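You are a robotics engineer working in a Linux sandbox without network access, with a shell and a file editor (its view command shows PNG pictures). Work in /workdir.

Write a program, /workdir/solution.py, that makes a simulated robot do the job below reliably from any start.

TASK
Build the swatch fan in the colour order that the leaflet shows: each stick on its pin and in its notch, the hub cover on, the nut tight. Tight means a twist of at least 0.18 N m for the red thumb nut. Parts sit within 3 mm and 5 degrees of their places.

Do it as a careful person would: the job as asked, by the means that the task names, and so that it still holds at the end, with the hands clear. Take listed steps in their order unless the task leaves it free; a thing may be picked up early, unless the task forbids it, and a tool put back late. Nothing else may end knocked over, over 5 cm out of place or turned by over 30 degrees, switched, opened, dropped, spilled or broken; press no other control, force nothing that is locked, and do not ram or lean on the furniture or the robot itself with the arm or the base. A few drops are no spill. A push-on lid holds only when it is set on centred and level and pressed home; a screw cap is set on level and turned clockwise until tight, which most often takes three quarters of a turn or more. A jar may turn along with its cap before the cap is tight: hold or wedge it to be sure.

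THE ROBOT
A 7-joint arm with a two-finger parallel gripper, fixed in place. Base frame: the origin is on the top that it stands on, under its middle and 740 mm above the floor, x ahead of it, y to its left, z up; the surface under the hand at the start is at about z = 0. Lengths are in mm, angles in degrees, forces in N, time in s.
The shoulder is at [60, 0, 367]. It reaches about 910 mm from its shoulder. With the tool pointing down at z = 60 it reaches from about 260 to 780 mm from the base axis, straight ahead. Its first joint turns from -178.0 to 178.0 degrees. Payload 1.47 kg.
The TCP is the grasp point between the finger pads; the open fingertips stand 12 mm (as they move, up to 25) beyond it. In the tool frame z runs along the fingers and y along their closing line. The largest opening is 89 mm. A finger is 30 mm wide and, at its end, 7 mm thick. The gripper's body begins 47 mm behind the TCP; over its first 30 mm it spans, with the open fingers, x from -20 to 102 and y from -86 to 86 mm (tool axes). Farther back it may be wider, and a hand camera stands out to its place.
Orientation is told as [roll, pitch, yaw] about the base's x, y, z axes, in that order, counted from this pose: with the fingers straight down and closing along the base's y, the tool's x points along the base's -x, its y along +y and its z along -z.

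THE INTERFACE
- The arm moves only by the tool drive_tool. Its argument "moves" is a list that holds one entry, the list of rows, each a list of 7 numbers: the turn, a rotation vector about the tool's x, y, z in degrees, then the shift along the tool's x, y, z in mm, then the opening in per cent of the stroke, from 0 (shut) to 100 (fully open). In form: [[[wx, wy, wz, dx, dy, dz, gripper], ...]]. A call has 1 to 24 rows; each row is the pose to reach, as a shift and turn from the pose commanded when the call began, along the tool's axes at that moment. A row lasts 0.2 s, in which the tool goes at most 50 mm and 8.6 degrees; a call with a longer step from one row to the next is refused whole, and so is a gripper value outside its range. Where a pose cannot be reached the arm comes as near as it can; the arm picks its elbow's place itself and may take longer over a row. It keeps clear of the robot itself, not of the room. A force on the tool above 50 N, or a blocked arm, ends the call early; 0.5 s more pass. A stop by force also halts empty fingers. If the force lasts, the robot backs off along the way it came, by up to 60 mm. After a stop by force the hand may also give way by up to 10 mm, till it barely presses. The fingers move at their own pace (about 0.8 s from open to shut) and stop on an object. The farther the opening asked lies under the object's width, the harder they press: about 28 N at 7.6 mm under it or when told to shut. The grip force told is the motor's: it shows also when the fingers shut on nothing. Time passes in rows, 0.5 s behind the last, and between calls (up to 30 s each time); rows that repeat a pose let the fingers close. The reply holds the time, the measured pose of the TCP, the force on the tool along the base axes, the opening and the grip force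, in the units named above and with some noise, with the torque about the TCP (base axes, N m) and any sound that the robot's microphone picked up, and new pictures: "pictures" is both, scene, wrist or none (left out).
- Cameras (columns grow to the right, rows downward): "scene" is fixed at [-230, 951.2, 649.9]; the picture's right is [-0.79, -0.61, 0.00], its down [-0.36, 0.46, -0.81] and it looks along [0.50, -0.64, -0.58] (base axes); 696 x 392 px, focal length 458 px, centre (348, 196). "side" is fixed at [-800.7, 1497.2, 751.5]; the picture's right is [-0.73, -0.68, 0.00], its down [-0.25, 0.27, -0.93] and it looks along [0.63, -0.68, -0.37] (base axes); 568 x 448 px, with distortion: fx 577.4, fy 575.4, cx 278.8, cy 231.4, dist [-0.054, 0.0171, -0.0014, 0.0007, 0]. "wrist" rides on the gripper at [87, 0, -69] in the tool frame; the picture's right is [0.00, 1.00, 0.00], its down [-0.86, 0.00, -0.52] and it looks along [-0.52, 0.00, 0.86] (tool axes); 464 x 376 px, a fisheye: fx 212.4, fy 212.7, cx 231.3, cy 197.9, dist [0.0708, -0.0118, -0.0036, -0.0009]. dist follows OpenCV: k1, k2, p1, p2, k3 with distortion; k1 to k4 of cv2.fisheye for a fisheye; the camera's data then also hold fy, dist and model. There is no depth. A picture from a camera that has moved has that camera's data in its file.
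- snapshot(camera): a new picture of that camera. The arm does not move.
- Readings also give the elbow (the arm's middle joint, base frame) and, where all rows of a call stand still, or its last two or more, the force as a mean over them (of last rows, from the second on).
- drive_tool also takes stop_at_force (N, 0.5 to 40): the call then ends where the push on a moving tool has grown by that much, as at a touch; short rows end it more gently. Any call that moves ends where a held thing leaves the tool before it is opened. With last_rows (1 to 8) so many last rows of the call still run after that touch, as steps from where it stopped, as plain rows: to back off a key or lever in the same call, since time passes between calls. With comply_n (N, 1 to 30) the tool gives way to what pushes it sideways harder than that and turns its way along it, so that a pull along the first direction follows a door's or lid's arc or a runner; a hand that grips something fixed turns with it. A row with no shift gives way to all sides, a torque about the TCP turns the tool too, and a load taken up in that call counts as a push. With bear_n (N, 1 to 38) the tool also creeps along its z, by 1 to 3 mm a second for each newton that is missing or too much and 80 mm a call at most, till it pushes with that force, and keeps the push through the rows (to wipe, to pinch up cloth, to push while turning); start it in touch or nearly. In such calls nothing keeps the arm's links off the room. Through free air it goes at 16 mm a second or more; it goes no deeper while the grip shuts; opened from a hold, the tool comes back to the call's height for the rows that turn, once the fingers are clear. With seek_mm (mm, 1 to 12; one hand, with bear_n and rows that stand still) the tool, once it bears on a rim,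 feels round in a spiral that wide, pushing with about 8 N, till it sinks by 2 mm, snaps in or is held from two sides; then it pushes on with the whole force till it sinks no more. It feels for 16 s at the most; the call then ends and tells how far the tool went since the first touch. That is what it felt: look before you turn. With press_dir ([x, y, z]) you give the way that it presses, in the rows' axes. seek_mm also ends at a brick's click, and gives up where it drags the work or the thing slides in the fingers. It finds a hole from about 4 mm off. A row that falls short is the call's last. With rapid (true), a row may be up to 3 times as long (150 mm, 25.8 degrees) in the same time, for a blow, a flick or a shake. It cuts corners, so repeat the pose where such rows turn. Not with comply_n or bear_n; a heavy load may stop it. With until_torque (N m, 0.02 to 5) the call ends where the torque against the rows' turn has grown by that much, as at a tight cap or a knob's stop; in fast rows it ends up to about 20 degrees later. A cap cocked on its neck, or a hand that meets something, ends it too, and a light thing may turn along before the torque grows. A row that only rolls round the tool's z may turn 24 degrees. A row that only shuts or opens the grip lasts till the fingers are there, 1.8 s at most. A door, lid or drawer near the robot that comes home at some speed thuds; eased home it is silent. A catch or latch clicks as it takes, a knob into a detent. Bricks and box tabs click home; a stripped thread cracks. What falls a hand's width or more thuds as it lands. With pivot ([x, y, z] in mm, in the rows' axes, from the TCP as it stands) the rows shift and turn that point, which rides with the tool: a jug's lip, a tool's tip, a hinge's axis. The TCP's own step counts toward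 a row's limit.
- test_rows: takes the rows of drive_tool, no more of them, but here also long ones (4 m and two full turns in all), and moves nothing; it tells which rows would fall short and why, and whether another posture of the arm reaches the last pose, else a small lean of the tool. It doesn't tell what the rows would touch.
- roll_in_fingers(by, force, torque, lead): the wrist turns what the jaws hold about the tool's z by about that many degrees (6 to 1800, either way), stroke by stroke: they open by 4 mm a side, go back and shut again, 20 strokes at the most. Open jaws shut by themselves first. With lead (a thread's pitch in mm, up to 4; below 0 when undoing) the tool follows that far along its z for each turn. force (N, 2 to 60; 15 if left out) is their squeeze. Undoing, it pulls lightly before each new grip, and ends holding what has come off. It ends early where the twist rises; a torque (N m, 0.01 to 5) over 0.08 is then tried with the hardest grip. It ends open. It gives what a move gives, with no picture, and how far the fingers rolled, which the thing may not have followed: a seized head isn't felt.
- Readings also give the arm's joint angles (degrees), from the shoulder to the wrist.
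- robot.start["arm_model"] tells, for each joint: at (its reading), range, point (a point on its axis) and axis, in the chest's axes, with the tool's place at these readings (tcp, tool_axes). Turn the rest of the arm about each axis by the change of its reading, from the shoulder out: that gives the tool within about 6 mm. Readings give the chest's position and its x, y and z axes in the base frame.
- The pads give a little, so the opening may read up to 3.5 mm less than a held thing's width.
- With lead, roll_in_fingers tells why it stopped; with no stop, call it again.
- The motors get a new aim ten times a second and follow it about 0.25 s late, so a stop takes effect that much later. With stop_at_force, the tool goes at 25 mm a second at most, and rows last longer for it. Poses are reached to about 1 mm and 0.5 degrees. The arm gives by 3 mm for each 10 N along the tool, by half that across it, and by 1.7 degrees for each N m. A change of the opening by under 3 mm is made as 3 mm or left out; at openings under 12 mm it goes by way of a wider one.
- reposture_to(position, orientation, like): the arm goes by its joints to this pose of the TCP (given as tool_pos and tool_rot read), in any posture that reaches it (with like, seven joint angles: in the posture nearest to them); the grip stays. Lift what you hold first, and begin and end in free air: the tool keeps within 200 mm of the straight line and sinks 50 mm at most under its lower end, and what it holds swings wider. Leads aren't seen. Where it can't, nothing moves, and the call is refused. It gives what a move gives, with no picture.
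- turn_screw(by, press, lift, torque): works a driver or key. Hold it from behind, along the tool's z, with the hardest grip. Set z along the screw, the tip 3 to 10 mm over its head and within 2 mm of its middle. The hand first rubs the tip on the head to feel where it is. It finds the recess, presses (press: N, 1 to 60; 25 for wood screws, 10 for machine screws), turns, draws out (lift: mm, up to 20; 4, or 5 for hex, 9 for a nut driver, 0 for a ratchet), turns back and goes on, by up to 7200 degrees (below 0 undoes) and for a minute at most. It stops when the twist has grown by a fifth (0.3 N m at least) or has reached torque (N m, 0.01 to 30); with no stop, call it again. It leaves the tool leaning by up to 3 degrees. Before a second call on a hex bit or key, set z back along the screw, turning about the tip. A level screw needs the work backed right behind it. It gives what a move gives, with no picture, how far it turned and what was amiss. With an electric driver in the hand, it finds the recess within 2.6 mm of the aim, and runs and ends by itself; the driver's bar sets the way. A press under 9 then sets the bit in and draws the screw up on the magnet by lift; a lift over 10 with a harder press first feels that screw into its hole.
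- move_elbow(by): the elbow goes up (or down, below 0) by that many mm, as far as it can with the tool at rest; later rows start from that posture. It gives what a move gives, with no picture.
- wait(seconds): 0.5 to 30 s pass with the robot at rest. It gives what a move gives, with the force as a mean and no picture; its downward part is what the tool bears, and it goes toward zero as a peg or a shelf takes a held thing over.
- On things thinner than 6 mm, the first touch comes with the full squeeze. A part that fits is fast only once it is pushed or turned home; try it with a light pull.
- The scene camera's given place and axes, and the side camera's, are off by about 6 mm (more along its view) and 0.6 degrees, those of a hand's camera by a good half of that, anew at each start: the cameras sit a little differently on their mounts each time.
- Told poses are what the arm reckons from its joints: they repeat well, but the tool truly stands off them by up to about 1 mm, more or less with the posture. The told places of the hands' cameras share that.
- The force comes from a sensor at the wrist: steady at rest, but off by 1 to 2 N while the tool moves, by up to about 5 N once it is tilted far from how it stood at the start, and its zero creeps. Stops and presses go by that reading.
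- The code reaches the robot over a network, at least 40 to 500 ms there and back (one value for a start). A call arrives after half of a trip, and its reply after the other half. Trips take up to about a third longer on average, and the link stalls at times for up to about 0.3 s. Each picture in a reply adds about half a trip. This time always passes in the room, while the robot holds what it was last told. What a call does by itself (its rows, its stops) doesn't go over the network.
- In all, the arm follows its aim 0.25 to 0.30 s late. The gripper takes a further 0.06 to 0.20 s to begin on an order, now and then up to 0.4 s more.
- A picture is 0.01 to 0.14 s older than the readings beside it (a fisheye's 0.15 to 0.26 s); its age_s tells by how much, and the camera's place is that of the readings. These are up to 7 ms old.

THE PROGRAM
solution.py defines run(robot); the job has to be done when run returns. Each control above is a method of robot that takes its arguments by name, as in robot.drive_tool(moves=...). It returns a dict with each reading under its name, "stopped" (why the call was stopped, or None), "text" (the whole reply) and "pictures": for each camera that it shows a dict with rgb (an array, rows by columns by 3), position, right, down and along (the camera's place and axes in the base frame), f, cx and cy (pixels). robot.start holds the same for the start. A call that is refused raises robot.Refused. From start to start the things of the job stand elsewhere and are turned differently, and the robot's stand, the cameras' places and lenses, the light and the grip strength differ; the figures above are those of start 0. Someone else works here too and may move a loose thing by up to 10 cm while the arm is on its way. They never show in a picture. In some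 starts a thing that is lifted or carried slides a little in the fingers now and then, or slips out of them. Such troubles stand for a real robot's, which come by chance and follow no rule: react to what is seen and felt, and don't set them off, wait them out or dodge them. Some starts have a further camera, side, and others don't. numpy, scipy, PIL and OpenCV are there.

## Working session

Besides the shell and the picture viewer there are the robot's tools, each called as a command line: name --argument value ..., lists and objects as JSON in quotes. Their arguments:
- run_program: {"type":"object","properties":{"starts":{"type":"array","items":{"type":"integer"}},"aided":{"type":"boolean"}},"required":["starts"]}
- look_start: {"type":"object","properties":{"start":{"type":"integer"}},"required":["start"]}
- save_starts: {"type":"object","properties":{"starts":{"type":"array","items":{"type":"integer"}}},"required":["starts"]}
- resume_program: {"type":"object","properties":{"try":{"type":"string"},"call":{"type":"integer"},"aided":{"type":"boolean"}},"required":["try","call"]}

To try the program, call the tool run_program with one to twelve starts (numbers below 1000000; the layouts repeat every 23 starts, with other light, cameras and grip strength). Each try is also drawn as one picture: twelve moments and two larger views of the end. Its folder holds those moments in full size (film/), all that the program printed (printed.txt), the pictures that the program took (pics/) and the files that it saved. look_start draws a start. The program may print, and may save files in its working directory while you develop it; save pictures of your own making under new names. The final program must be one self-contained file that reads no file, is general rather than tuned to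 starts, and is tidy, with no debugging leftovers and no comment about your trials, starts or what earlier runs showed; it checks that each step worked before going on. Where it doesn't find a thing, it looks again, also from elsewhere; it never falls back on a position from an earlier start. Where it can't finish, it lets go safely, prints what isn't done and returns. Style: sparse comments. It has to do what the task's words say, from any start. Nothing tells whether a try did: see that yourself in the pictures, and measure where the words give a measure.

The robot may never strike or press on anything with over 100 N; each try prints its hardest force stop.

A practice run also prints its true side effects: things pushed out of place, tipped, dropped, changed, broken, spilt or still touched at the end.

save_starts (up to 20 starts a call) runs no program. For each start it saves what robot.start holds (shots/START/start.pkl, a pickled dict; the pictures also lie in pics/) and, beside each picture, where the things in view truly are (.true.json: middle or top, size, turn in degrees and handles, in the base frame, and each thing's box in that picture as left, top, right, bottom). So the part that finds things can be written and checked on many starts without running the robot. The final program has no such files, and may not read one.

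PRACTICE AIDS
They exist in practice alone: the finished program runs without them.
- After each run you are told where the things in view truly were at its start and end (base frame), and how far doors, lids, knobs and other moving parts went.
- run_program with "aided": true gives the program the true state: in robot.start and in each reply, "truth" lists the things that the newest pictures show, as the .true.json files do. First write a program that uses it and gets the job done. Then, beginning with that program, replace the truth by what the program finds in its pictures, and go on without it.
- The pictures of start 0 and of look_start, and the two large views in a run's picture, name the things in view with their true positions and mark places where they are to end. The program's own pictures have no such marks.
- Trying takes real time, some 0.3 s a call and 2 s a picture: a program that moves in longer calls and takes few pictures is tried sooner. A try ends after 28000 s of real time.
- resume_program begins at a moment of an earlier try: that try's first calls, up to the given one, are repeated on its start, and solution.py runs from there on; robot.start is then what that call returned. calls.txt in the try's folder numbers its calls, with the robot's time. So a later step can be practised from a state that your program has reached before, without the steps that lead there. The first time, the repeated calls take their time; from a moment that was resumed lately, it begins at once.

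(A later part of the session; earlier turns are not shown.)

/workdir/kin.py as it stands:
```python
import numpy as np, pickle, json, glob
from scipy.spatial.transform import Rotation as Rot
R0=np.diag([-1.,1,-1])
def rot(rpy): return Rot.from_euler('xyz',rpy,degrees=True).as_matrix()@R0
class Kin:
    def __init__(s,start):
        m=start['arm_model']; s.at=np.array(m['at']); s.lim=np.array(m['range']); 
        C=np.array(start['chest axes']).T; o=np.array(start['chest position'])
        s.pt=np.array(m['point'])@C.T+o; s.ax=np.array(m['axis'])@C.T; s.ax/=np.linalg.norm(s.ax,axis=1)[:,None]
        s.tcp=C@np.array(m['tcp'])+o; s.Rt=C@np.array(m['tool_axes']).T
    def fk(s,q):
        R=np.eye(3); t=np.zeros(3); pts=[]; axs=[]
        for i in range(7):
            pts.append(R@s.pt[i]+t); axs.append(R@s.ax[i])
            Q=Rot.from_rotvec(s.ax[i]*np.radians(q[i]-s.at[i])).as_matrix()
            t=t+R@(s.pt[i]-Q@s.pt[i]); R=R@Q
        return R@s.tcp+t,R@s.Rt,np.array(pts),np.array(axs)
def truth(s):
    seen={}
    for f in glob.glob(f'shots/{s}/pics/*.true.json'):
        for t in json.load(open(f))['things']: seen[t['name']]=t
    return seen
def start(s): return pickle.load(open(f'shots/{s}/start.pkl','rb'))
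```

View /workdir/m0.png

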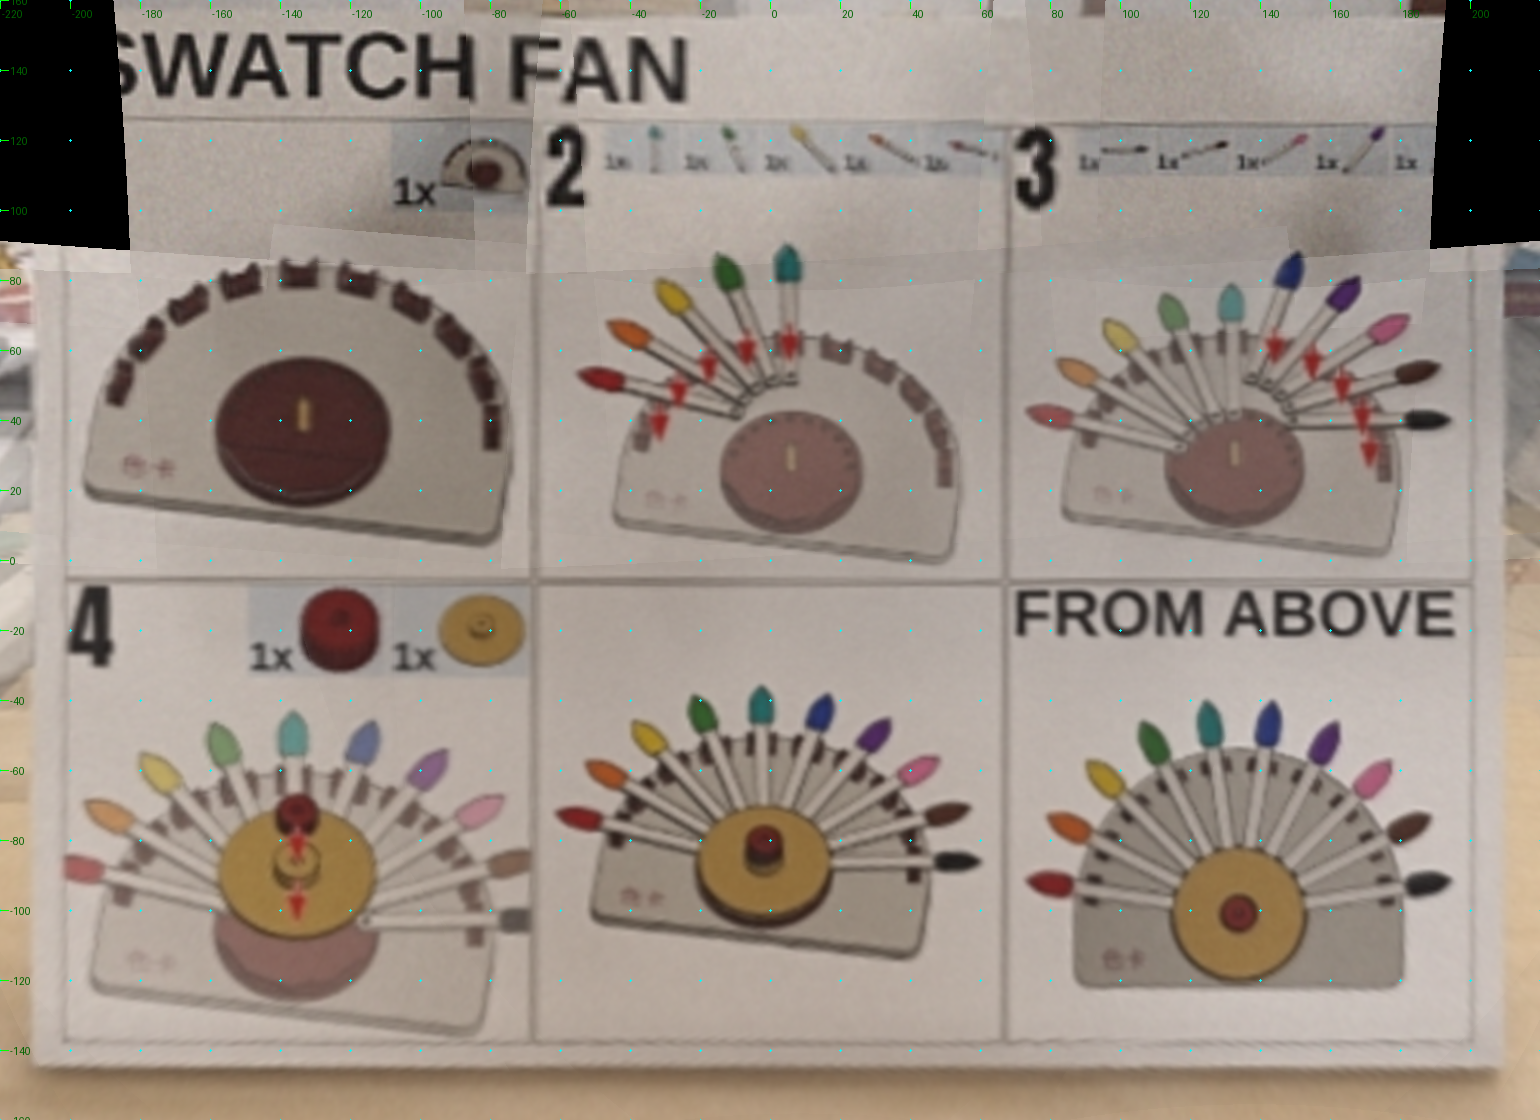

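View /workdir/m1.png

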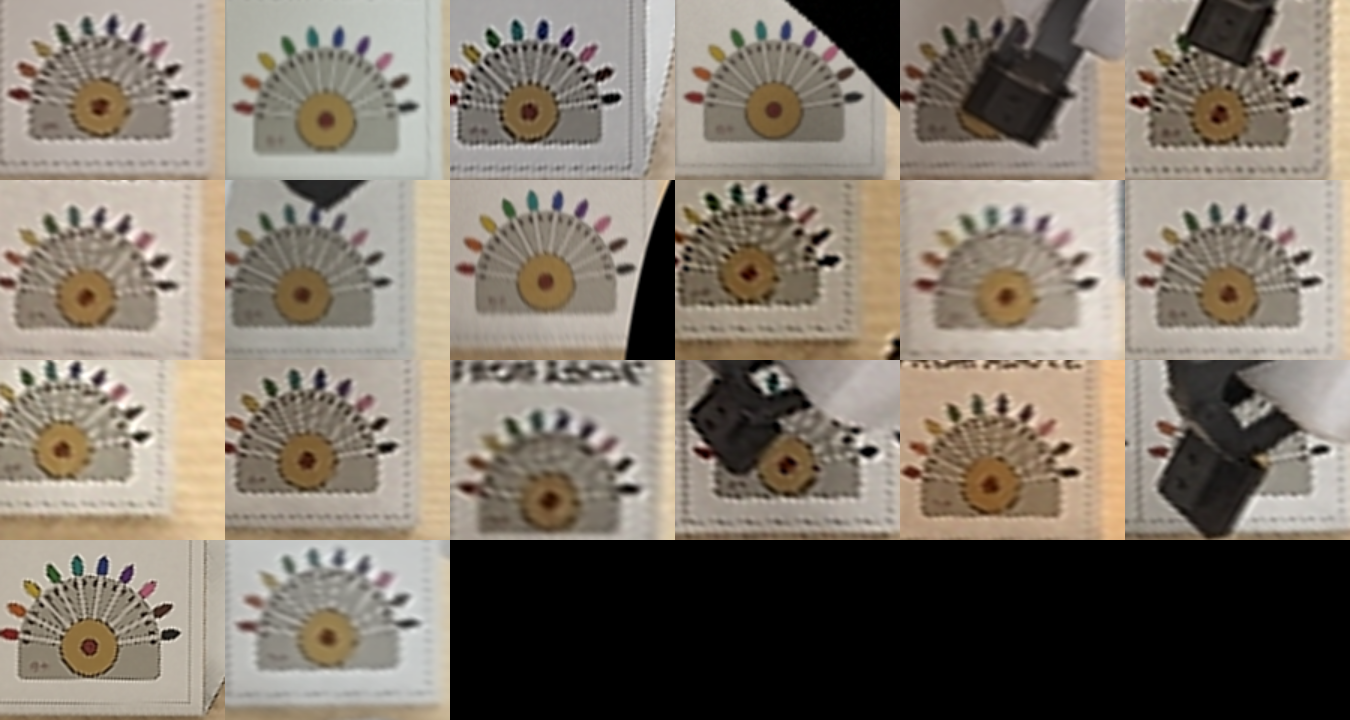

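```bash
mkdir -p /workdir/src; cd /workdir/src; cat > a_geom.py <<'E'
"""Build the swatch fan: read the leaflet, set the ten sticks, then the cover and the nut.

Lengths are in mm and angles in degrees. A pose is a 4 x 4 matrix.
"""
import copy
import itertools

import cv2
import numpy as np
from scipy.ndimage import gaussian_filter1d, maximum_filter
from scipy.optimize import linear_sum_assignment
from scipy.spatial.transform import Rotation

inv, norm = np.linalg.inv, np.linalg.norm
X, Y, Z = np.eye(3)

BASE_TOP, HUB_TOP, EAR_TOP, STUD_TOP = 12.0, 22.0, 29.5, 54.0
HUB_RADIUS, PIN_CIRCLE, NOTCH_IN, NOTCH_OUT = 52.0, 44.0, 108.0, 118.0
SLOTS = 171.0 - 18.0 * np.arange(10)
STICK_THICK, STICK_HALF, RAIL_TOP, TRAY_FLOOR = 4.0, 5.5, 14.0, 4.0
NAIL_X = [84.5, 87.0, 90.0, 100.0, 105.0, 110.0, 115.0, 119.0]
NAIL_HALF = [5.5, 7.8, 9.0, 9.0, 8.3, 6.0, 3.0, 0.0]
COVER_RADIUS, COVER_HEIGHT, BOSS_RADIUS = 50.0, 16.0, 14.0
NUT_RADIUS, NUT_HEIGHT = 12.8, 14.0
LEAFLET_LEAN = 30.0

WHITE = (225, 223, 220)
COLOURS = {
    "red": (195, 25, 35), "orange": (240, 140, 30), "yellow": (225, 195, 30),
    "green": (60, 160, 60), "teal": (20, 160, 160), "blue": (35, 75, 190),
    "purple": (125, 45, 165), "pink": (240, 140, 195), "brown": (115, 60, 35),
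    "black": (38, 36, 36),
}


class Trouble(Exception):
    """A step did not work out."""


# ---------------------------------------------------------------- geometry

def wrap(angle):
    return (angle + 180.0) % 360.0 - 180.0


def heading(angle):
    a = np.radians(angle)
    return np.stack([np.cos(a), np.sin(a), 0 * a], -1)


def bearing(v):
    return float(np.degrees(np.arctan2(v[1], v[0])))


def pose(at=(0, 0, 0), turn=(0, 0, 0)):
    """The pose with its origin at `at`, turned by the rotation vector `turn`."""
    m = np.eye(4)
    m[:3, :3] = cv2.Rodrigues(np.radians(np.asarray(turn, float)))[0]
    m[:3, 3] = at
    return m


def level(at, yaw):
    return pose(at, yaw * Z)


def apply(m, points):
    return np.asarray(points, float) @ m[:3, :3].T + m[:3, 3]


def turn_of(m):
    return Rotation.from_matrix(m[:3, :3]).as_rotvec(degrees=True)


def yaw_of(m):
    return bearing(m[:3, 0])


def tilt_of(m):
    return float(np.degrees(np.arccos(np.clip(m[2, 2], -1, 1))))


def apart(a, b):
    return norm(a[:3, 3] - b[:3, 3]), norm(turn_of(inv(a) @ b))


def box(xs, ys, zs):
    return np.array(list(itertools.product(xs, ys, zs)), float)


def ring(radius, z=0.0, count=24):
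    return radius * heading(np.arange(count) * 360.0 / count) + z * Z


DOWN = pose(turn=180 * Y)


def hand_at(at, yaw):
    """The tool pointing down, its camera looking toward `yaw`."""
    return level(at, yaw) @ DOWN


def tool_pose(reply):
    m = pose(reply["tool_pos"])
    m[:3, :3] = Rotation.from_euler("xyz", reply["tool_rot"], degrees=True).as_matrix()
    return m @ DOWN


def fingertip(width):
    """How far the fingertips stand beyond the TCP at this opening."""
    return 25.4 - (width - 17.0) ** 2 / 410.0


def slot(k):
    """The place of stick k in the stand's frame."""
    return level(PIN_CIRCLE * heading(SLOTS[k]) + HUB_TOP * Z, SLOTS[k])


E
cat > b_view.py <<'E'
# ---------------------------------------------------------------- pictures

def tone(rgb):
    """Red-green, yellow-blue and lightness; a cast or a change of exposure only shifts them."""
    rgb = np.asarray(rgb, np.float32)
    r, g, b = np.moveaxis(rgb, -1, 0)
    total = r + g + b + 40
    return np.stack([(r - g) / total, (g - b) / total, 0.25 * np.log(total)], -1)


def pick(image, uv, how=cv2.INTER_LINEAR):
    flat = np.clip(uv.reshape(-1, 2), -9, 9999).astype(np.float32)
    grid = np.pad(flat, ((0, -len(flat) % 256), (0, 0))).reshape(-1, 256, 2)
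    out = cv2.remap(image, grid, None, how).reshape(grid.shape[0] * 256, -1)
    return out[:len(flat)].reshape(uv.shape[:-1] + image.shape[2:])


def camera_pose(picture):
    m = pose(picture["position"])
    axes = np.array([picture["right"], picture["down"], picture["along"]]).T
    m[:3, :3] = Rotation.from_matrix(axes).as_matrix()
    return m


class View:
    """A picture, its camera, and the mask of the pixels that show the room."""

    def __init__(self, picture):
        self.rgb = np.asarray(picture["rgb"], np.float32)
        self.told = self.pose = camera_pose(picture)
        self.focal = np.array([picture["f"], picture.get("fy", picture["f"])])
        self.middle = np.array([picture["cx"], picture["cy"]])
        self.dist = picture.get("dist")
        self.fisheye = picture.get("model") == "fisheye"
        self.mask = np.zeros(self.rgb.shape[:2], np.uint8)
        self.mask[2:-2, 2:-2] = 1
        if self.fisheye:
            v, u = np.indices(self.mask.shape)
            self.mask[np.hypot(u - self.middle[0], v - self.middle[1]) > 226] = 0
        self.tones = tone(cv2.GaussianBlur(self.rgb, (0, 0), 0.7))
        lit = self.rgb.min(2) * self.mask * (self.rgb.max(2) < 250)
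        self.white = np.median(self.tones[lit >= np.percentile(lit, 96)], 0)

    def project(self, points, camera=None):
        x, y, z = np.moveaxis(apply(inv(self.pose if camera is None else camera), points), -1, 0)
        if self.fisheye:
            r = np.maximum(np.hypot(x, y), 1e-9)
            t = np.minimum(np.arctan2(r, z), 1.5)
            scale = t * np.polyval([*self.dist[::-1], 1], t * t) / r
            u, v = x * scale, y * scale
        else:
            u, v = (np.clip(c / np.maximum(z, 1e-3), -1.5, 1.5) for c in (x, y))
            if self.dist is not None:
                k1, k2, p1, p2, k3 = self.dist
                r2 = u * u + v * v
                scale = np.polyval([k3, k2, k1, 1], r2)
                u, v = (u * scale + 2 * p1 * u * v + p2 * (r2 + 2 * u * u),
                        v * scale + 2 * p2 * u * v + p1 * (r2 + 2 * v * v))
        return np.stack([u, v], -1) * self.focal + self.middle

    def shows(self, uv):
        return pick(self.mask, uv, cv2.INTER_NEAREST) > 0

    def sample(self, points):
        uv = self.project(points)
        return pick(self.tones, uv), self.shows(uv)

    def without(self, bodies):
        """The same view with these convex bodies (each a set of points) masked."""
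        view = copy.copy(self)
        view.mask = self.mask.copy()
        for body in bodies:
            hull = cv2.convexHull(np.round(self.project(body)).astype(np.int32))
            cv2.fillConvexPoly(view.mask, hull, 0)
        return view


def hand_bodies(width):
    """What of the hand its own camera sees, in the tool frame."""
    tip, half = fingertip(width), width / 2
    bodies = [box((-20, 24), (y, y + 26), (-47, -80)) for y in range(-52, 52, 26)]
    for side in (-1, 1):
        bodies += [box((-16, 16), side * np.array([half - 0.8, half + 8.5]), (tip + 2, tip - 20)),
                   box((-17, 17), side * np.array([half - 0.8, half + 16]), (tip - 14, tip - 50)),
                   box((-19, 19), side * np.array([half + 2, half + 26]), (tip - 36, tip - 62)),
                   box((-19, 19), side * np.array([half + 2, half + 55]), (tip - 54, tip - 75))]
    return bodies


def stick_bodies(place):
    return [apply(place, box((x, x + 32), (-7, 7), (0, 4))) for x in (-8, 22, 52)] + [
        apply(place, box((82, 121), (-10.5, 10.5), (0, 5)))]


def cover_bodies(place):
    return [apply(place, np.vstack([ring(COVER_RADIUS + 2), ring(BOSS_RADIUS, COVER_HEIGHT)]))]


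def nut_bodies(place):
    return [apply(place, np.vstack([ring(NUT_RADIUS + 2, z) for z in (0, NUT_HEIGHT)]))]


# ---------------------------------------------------------------- finding things roughly

class Pattern:
    """A thing as coloured spots. Its first spot, `size` in radius, is what catches the eye."""

    def __init__(self, spots, size, yaw_step):
        self.points = np.vstack([np.atleast_2d(p) for p, _, _ in spots])
        counts = [len(np.atleast_2d(p)) for p, _, _ in spots]
        self.tones = np.repeat([tone(c) for _, c, _ in spots], counts, 0)
        self.weights = np.repeat([w / n for (_, _, w), n in zip(spots, counts)], counts)
        self.eye = np.atleast_2d(spots[0][0]).mean(0)
        self.size, self.yaw_step = size, yaw_step

    def score(self, view, places, z):
        """The correlation with the picture at each place: rows of the eye's x, y and the yaw."""
        a = np.radians(places[:, 2:])
        x, y = (self.points - self.eye)[:, :2].T
        points = np.stack(np.broadcast_arrays(
            places[:, :1] + np.cos(a) * x - np.sin(a) * y,
            places[:, 1:2] + np.sin(a) * x + np.cos(a) * y, self.points[:, 2] + z), -1)
        seen, shown = view.sample(points)
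        w = (shown * self.weights)[..., None]
        total = w.sum(1, keepdims=True) + 1e-9
        seen = seen - (w * seen).sum(1, keepdims=True) / total
        want = self.tones - (w * self.tones).sum(1, keepdims=True) / total
        both, first, second = ((w * p * q).sum((1, 2)) for p, q in ((seen, want), (seen, seen), (want, want)))
        share = total[:, 0, 0] / self.weights.sum()
        return both / np.sqrt((first + 0.03 * second) * second + 1e-12) * np.minimum(1, share / 0.8)

    def seeds(self, view, z, near, span, count):
        step = self.size / 3
        axis = np.arange(-span, span, step)
        grid = np.stack(np.broadcast_arrays(near[0] + axis[:, None], near[1] + axis, self.eye[2] + z), -1)
        seen, shown = view.sample(grid)
        off = (seen - view.white - self.tones[0] + tone(WHITE)) * [1, 1, 0.6]
        like = (np.exp(-(off ** 2).sum(-1) / 0.03) * shown).astype(np.float32)
        blob = cv2.GaussianBlur(like, (0, 0), 1.7) - 0.9 * cv2.GaussianBlur(like, (0, 0), 5)
        peaks = np.argwhere((blob == maximum_filter(blob, 5)) & (blob > 0.02))
        peaks = peaks[np.argsort(-blob[tuple(peaks.T)])[:count]]
        return grid[tuple(peaks.T)][:, :2]

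    def climb(self, view, place, z):
        moves = box(*[(0, -1, 1)] * 2, (0, -1, 1) if self.yaw_step < 360 else (0,))
        step = np.array([self.size / 3, self.size / 3, self.yaw_step / 2])
        for _ in range(24):
            scores = self.score(view, place + moves * step, z)
            best = int(scores.argmax())
            place = place + moves[best] * step
            step = step if best else step / 2
            if step[0] < 0.25:
                break
        return float(scores[best]), place

    def search(self, view, z=0.0, near=(60, 0), span=1000.0, count=12):
        """Likely poses with their scores, the best first."""
        yaws = np.arange(0.0, 360.0, self.yaw_step)
        tries = []
        for seed in self.seeds(view, z, near, span, count):
            places = np.c_[np.tile(seed, (len(yaws), 1)), yaws]
            scores = self.score(view, places, z)
            tops = np.flatnonzero(scores == maximum_filter(scores, 5, mode="wrap"))
            tries += [(scores[i], places[i]) for i in tops[np.argsort(-scores[tops])[:2]]]
        found = [self.climb(view, p, z) for _, p in sorted(tries, key=lambda t: -t[0])[:8]]
        return [(s, level((x, y, z), yaw) @ pose(-self.eye * [1, 1, 0]))
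                for s, (x, y, yaw) in sorted(found, key=lambda t: -t[0])]


def disc(radius, z=0.0):
    return np.vstack([ring(radius * r, z, n) for r, n in ((0.35, 5), (0.8, 11))])


def stand_pattern():
    wine, wood = (115, 50, 48), (205, 175, 135)
    arc = np.arange(-30.0, 211.0, 12.0)
    rim = np.arange(0.0, 181.0, 9.0)
    return Pattern([
        (disc(50, HUB_TOP), wine, 1.0),
        (np.vstack([r * heading(arc) for r in (68, 90)]) + BASE_TOP * Z, WHITE, 1.5),
        (np.vstack([113 * heading(SLOTS + d) for d in (-3, 0, 3)]) + HUB_TOP * Z, wine, 1.0),
        (113 * heading(SLOTS[1:] + 9) + BASE_TOP * Z, (185, 180, 178), 0.3),
        (box((-112, 112), (-12, -28, -44), (BASE_TOP,)), WHITE, 0.4),
        (np.vstack([box(range(-110, 111, 20), (-72,), (0,)), 145 * heading(rim)]), wood, 0.8),
    ], 50, 6)


def nail_half(x):
    return np.interp(x, NAIL_X, NAIL_HALF)


def nail_points():
    return np.array([(x, s * nail_half(x), 4) for x in (88, 92, 96, 100, 104, 108, 112, 115)
                     for s in (-0.75, -0.4, 0.4, 0.75)])


def handle_points():
    return box([*range(6, 42, 5), *range(62, 82, 4)], (-3, 0, 3), (4,))


def stick_pattern(colour):
    around = [(x, s * (nail_half(x) + 3), 3) for x in (88, 94, 100, 106, 110, 114, 118) for s in (-1, 1)]
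    return Pattern([
        (nail_points(), COLOURS[colour], 1.0),
        (around + [(123, 0, 3)], (190, 183, 175), 1.0),
        (handle_points(), WHITE, 1.0),
        (box(range(20, 68, 6), (-9, 9), (2,)), (165, 158, 150), 0.6),
    ], 10, 6)


def cover_pattern():
    brass = (175, 140, 60)
    return Pattern([(disc(50, 3), brass, 0.6), (ring(45, 3), brass, 0.6), (ring(56, 1), WHITE, 1.0)], 45, 360)


def nut_pattern():
    return Pattern([(np.vstack([ring(9.5, z, 10) for z in (4, 10, 14)]), (170, 45, 45), 1.0),
                    (ring(22, 7), (190, 180, 170), 1.0)], 13, 360)


def on_sheet(points):
    """From right and up on the leaflet to its frame, whose origin is the middle of its lower edge."""
    points = np.asarray(points, float)
    lean = np.radians(LEAFLET_LEAN)
    return points[..., :1] * X + points[..., 1:2] * np.array([0, np.sin(lean), np.cos(lean)])


PLAN_MIDDLE, PLAN_TIPS = np.array([133.7, 49.3, 0]), 54.0


def leaflet_pattern():
    ochre, paper, grey = (160, 120, 55), (190, 180, 175), (145, 132, 125)
    lower = np.arange(-190, 191, 20)
    spots = [
        (PLAN_MIDDLE + np.vstack([ring(10, 0, 8), ring(15.5, 0, 12)]), ochre, 1.0),
        (PLAN_MIDDLE + ring(2, 0, 4), (115, 45, 40), 0.3),
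        (PLAN_MIDDLE + box((-41, -26, 26, 41), (-5, -17), (0,)), grey, 0.5),
        (PLAN_MIDDLE + np.vstack([70 * heading(SLOTS[1:-1]), box(range(-50, 51, 20), (-29,), (0,))]), paper, 1.0),
        (box(range(75, 195, 8), (132, 138), (0,)), (115, 108, 105), 0.3),
        ((-2, 62, 0) + ring(12, 0, 10), ochre, 0.6),
        ((-135, 60, 0) + ring(14, 0, 10), ochre, 0.5),
        ((-123, 130, 0) + ring(6, 0, 6), (95, 35, 32), 0.3),
        ((-133.5, 187, 0) + disc(21), (75, 38, 38), 0.5),
        (np.vstack([(u, 176, 0) + disc(16) for u in (6, 132.5)]), (130, 88, 85), 0.4),
        (np.vstack([box(lower, (16,), (0,)), box((-50, -25, 0, 25, 50), (130,), (0,)),
                    box((-66, 66), (30, 60, 100, 160, 185), (0,))]), paper, 2.0),
    ]
    return Pattern([(on_sheet(p), c, w) for p, c, w in spots], 20, 4)


STAND, COVER, NUT, LEAFLET = stand_pattern(), cover_pattern(), nut_pattern(), leaflet_pattern()
STICKS = {colour: stick_pattern(colour) for colour in COLOURS}


def tone_of(view, points):
    seen, shown = view.sample(points)
    return np.median(seen[shown], 0) if shown.mean() > 0.4 else np.full(3, np.nan)


def colour_gaps(tint):
    """How far a tone, taken against white, lies from each of the colours."""
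    known = tone(list(COLOURS.values())) - tone(WHITE)
    return norm((known - tint) * [1, 1, 0.7], axis=1)


def colour_of(view, stick):
    gaps = colour_gaps(tone_of(view, apply(stick, nail_points())) - tone_of(view, apply(stick, handle_points())))
    return list(COLOURS)[gaps.argmin()] if gaps.min() < 0.2 else None


def read_order(view, leaflet):
    """The colours of the leaflet's view from above, left to right; None if they aren't plain."""
    gaps = []
    for angle in SLOTS:
        spot = PLAN_MIDDLE + PLAN_TIPS * heading(angle) + disc(2.2)
        paper = PLAN_MIDDLE + np.vstack([r * heading(angle + np.array([-9, 9])) for r in (53, 57, 61)])
        tip, white = (tone_of(view, apply(leaflet, on_sheet(p))) for p in (spot, paper))
        gaps.append(colour_gaps(tip - white))
    gaps = np.array(gaps)
    if not np.isfinite(gaps).all():
        return None
    rows, names = linear_sum_assignment(gaps)
    plain = gaps[rows, names].max() < 0.25 and (gaps.argmin(1) == names).sum() >= 8
    return [list(COLOURS)[i] for i in names] if plain else None


E
cd ..; cat > t_coarse.py <<'E'
import sys,time,pickle,json,glob
exec(''.join(open('src/'+f).read() for f in ('a_geom.py','b_view.py')))
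from kin import start,truth
def tp(T,name):
    t=T.get(name)
    if t is None: return None
    m=level([*t['centre'][:2],0],t['yaw'])
    if 'stand' in name: return m@pose([0,-34.5,0])
    if 'leaflet' in name: return m@pose([0,-97.2,0])
    if 'stick' in name: return m@pose([-56.5,0,0])
    return m
def mk(st,k):
    v=View(st['pictures'][k])
    if k=='wrist': v=v.without([apply(tool_pose(st),b) for b in hand_bodies(st['width'])])
    return v
if __name__=='__main__':
  t0=time.time()
  for s in list(range(27))+[46,47,48,49,50]:
    st=start(s); T={}
    for r in (s%23,s%23+23,s%23+46): T.update(truth(r))
    out=[]
    for name,pat,z in (('swatch stand',STAND,0),('swatch fan leaflet',LEAFLET,0),('hub cover',COVER,4),('red thumb nut',NUT,3)):
        o=name.split()[-1][:4]+':'
        for k in ('scene','side','wrist'):
            f=pat.search(mk(st,k),z); t=tp(T,name)
            if not f: o+=' ---'; continue
            good=t is not None and norm((f[0][1]-t)[:2,3])<60 and (pat.yaw_step==360 or abs(wrap(yaw_of(f[0][1])-yaw_of(t)))<15)
            o+=' %2d%s'%(f[0][0]*100,'+' if good else ('?' if t is None else 'x'))
        out.append(o)
    print('%2d'%s,*out)
  print(time.time()-t0)
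E
python3 t_coarse.py
```

```text
 0 stan: 71x 79+ 56x leaf: 91+ 89+ 93+ cove: 45x 72+ 38x nut: 85+ 73+ 95+
 1 stan: 83x 82+ 48x leaf: 89+ 88+ 93+ cove: 77+ 88+ 37x nut: 85+ 72+ 94+
 2 stan: 94+ 81+ 92+ leaf: 92+ 92+ 89+ cove: 91+ 82+ 73+ nut: 93+ 89+ 89+
 3 stan: 92+ 77+ 89+ leaf: 88+ 88+ 89+ cove: 81+ 84+ 88+ nut: 90+ 66+ 97+
 4 stan: 88+ 79+ 56x leaf: 89+ 92+ 51x cove: 35x 83+ 59+ nut: 86+ 88+ 62+
 5 stan: 86+ 76+ 48x leaf: 89? 86? 89? cove: 60+ 71+ 92+ nut: 83+ 65+ 83+
 6 stan: 85+ 79+ 77x leaf: 64x 89+ 91+ cove: 49+ 73+ 92+ nut: 90+ 69+ 79x
 7 stan: 75+ 79+ 83x leaf: 81+ 89+ 93+ cove: 43x 89+ 92+ nut: 88+ 66+ 93+
 8 stan: 81+ 79+ 59+ leaf: 90? 86? 54? cove: 40x 79+ 92+ nut: 80+ 66+ 88+
 9 stan: 86+ 80+ 94+ leaf: 89? 92? 87? cove: 37x 82+ 42x nut: 90+ 76+ 93+
10 stan: 70x 80+ 36x leaf: 88? 84? 51? cove: 83+ 91+ 90+ nut: 88+ 53+ 69x
11 stan: 88+ 76+ 80+ leaf: 88+ 91+ 91+ cove: 92+ 91+ 34x nut: 90+ 66+ 95+
12 stan: 90+ 76+ 35x leaf: 90? 90? 61? cove: 51+ 88+ 36x nut: 90+ 65+ 40x
13 stan: 72+ 66x 92+ leaf: 63+ 86+ 61x cove: 44x 57+ 93+ nut: 87+ 56+ 84x
14 stan: 90+ 81+ 46x leaf: 88+ 54x 92+ cove: 88+ 92+ 88+ nut: 91+ 70+ 70x
15 stan: 92+ 87+ 95+ leaf: 90+ 90+ 84+ cove: 84+ 78+ 51+ nut: 91+ 76+ 97+
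16 stan: 90+ 70+ 90+ leaf: 59x 85+ 80+ cove: 77+ 80+ 93+ nut: 86+ 60+ 90+
17 stan: 67x 80+ 91+ leaf: 89+ 89+ 92+ cove: 43x 92+ 90+ nut: 90+ 72+ 88x
18 stan: 91+ 80+ 69x leaf: 85+ 89+ 89+ cove: 82+ 52+ 38x nut: 92+ 68+ 96+
19 stan: 85+ 77+ 91+ leaf: 90+ 88+ 90+ cove: 43x 87+ 86+ nut: 85+ 64+ 96+
20 stan: 88+ 80+ 91+ leaf: 86+ 89+ 75x cove: 84+ 92+ 94+ nut: 84+ 72+ 69x
21 stan: 62x 73+ 91+ leaf: 79+ 90+ 88+ cove: 68+ 84+ 93+ nut: 91+ 79+ 96+
22 stan: 87+ 77+ 44x leaf: 91? 91? 65? cove: 68+ 57+ 91+ nut: 90+ 61+ 76+
23 stan: 93+ 88+ 78+ leaf: 55x 89+ 53x cove: 74+ 85+ 91+ nut: 96+ 72+ 71x
24 stan: 91+ 77+ 57+ leaf: 89+ 87+ 57x cove: 72+ 80+ 90+ nut: 87+ 60+ 67x
25 stan: 93+ 79x 74x leaf: 93+ 91+ 87+ cove: 90+ 77+ 93+ nut: 90+ 82+ 85+
26 stan: 88+ 83+ 68x leaf: 88+ 88+ 89+ cove: 43x 61+ 87+ nut: 86+ 69+ 93+
46 stan: 91+ 81+ 67x leaf: 88+ 74+ 63+ cove: 40x 56+ 92+ nut: 82+ 71+ 73x
47 stan: 80+ 75+ 88+ leaf: 56x 85+ 61x cove: 42x 72+ 92+ nut: 87+ 50+ 78+
48 stan: 90+ 79+ 94+ leaf: 94+ 91+ 91+ cove: 89+ 68+ 62+ nut: 95+ 74+ 88+
49 stan: 92+ 78+ 81x leaf: 49x 86+ 58x cove: 94+ 87+ 92+ nut: 90+ 71+ 75x
50 stan: 87+ 67+ 68x leaf: 88+ 88+ 90+ cove: 36x 67+ 31x nut: 84+ 63+ 89x
39.37512230873108
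```

```bash
cd /workdir; ls; ls runs src; cat src/a_geom.py
```

```text
ba0.pkl
ba0.py
ba15.pkl
kin.py
leaf.npy
leaf0.py
lib0.py
lib1.py
m0.png
m1.png
mont.py
pics
runs
shots
show_truth.py
solution.py
src
start0
t_coarse.py
tab.py
vis.py
runs:
003_start3
004_start0
005_start10
006_start0
007_start0
008_start15

src:
a_geom.py
b_view.py
"""Build the swatch fan: read the leaflet, set the ten sticks, then the cover and the nut.

Lengths are in mm and angles in degrees. A pose is a 4 x 4 matrix.
"""
import copy
import itertools

import cv2
import numpy as np
from scipy.ndimage import gaussian_filter1d, maximum_filter
from scipy.optimize import linear_sum_assignment
from scipy.spatial.transform import Rotation

inv, norm = np.linalg.inv, np.linalg.norm
X, Y, Z = np.eye(3)

BASE_TOP, HUB_TOP, EAR_TOP, STUD_TOP = 12.0, 22.0, 29.5, 54.0
HUB_RADIUS, PIN_CIRCLE, NOTCH_IN, NOTCH_OUT = 52.0, 44.0, 108.0, 118.0
SLOTS = 171.0 - 18.0 * np.arange(10)
STICK_THICK, STICK_HALF, RAIL_TOP, TRAY_FLOOR = 4.0, 5.5, 14.0, 4.0
NAIL_X = [84.5, 87.0, 90.0, 100.0, 105.0, 110.0, 115.0, 119.0]
NAIL_HALF = [5.5, 7.8, 9.0, 9.0, 8.3, 6.0, 3.0, 0.0]
COVER_RADIUS, COVER_HEIGHT, BOSS_RADIUS = 50.0, 16.0, 14.0
NUT_RADIUS, NUT_HEIGHT = 12.8, 14.0
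LEAFLET_LEAN = 30.0

WHITE = (225, 223, 220)
COLOURS = {
    "red": (195, 25, 35), "orange": (240, 140, 30), "yellow": (225, 195, 30),
    "green": (60, 160, 60), "teal": (20, 160, 160), "blue": (35, 75, 190),
    "purple": (125, 45, 165), "pink": (240, 140, 195), "brown": (115, 60, 35),
    "black": (38, 36, 36),
}


class Trouble(Exception):
    """A step did not work out."""


# ---------------------------------------------------------------- geometry

def wrap(angle):
    return (angle + 180.0) % 360.0 - 180.0


def heading(angle):
    a = np.radians(angle)
    return np.stack([np.cos(a), np.sin(a), 0 * a], -1)


def bearing(v):
    return float(np.degrees(np.arctan2(v[1], v[0])))


def pose(at=(0, 0, 0), turn=(0, 0, 0)):
    """The pose with its origin at `at`, turned by the rotation vector `turn`."""
    m = np.eye(4)
    m[:3, :3] = cv2.Rodrigues(np.radians(np.asarray(turn, float)))[0]
    m[:3, 3] = at
    return m


def level(at, yaw):
    return pose(at, yaw * Z)


def apply(m, points):
    return np.asarray(points, float) @ m[:3, :3].T + m[:3, 3]


def turn_of(m):
    return Rotation.from_matrix(m[:3, :3]).as_rotvec(degrees=True)


def yaw_of(m):
    return bearing(m[:3, 0])


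def tilt_of(m):
    return float(np.degrees(np.arccos(np.clip(m[2, 2], -1, 1))))


def apart(a, b):
    return norm(a[:3, 3] - b[:3, 3]), norm(turn_of(inv(a) @ b))


def box(xs, ys, zs):
    return np.array(list(itertools.product(xs, ys, zs)), float)


def ring(radius, z=0.0, count=24):
    return radius * heading(np.arange(count) * 360.0 / count) + z * Z


DOWN = pose(turn=180 * Y)


def hand_at(at, yaw):
    """The tool pointing down, its camera looking toward `yaw`."""
    return level(at, yaw) @ DOWN


def tool_pose(reply):
    m = pose(reply["tool_pos"])
    m[:3, :3] = Rotation.from_euler("xyz", reply["tool_rot"], degrees=True).as_matrix()
    return m @ DOWN


def fingertip(width):
    """How far the fingertips stand beyond the TCP at this opening."""
    return 25.4 - (width - 17.0) ** 2 / 410.0


def slot(k):
    """The place of stick k in the stand's frame."""
    return level(PIN_CIRCLE * heading(SLOTS[k]) + HUB_TOP * Z, SLOTS[k])
```

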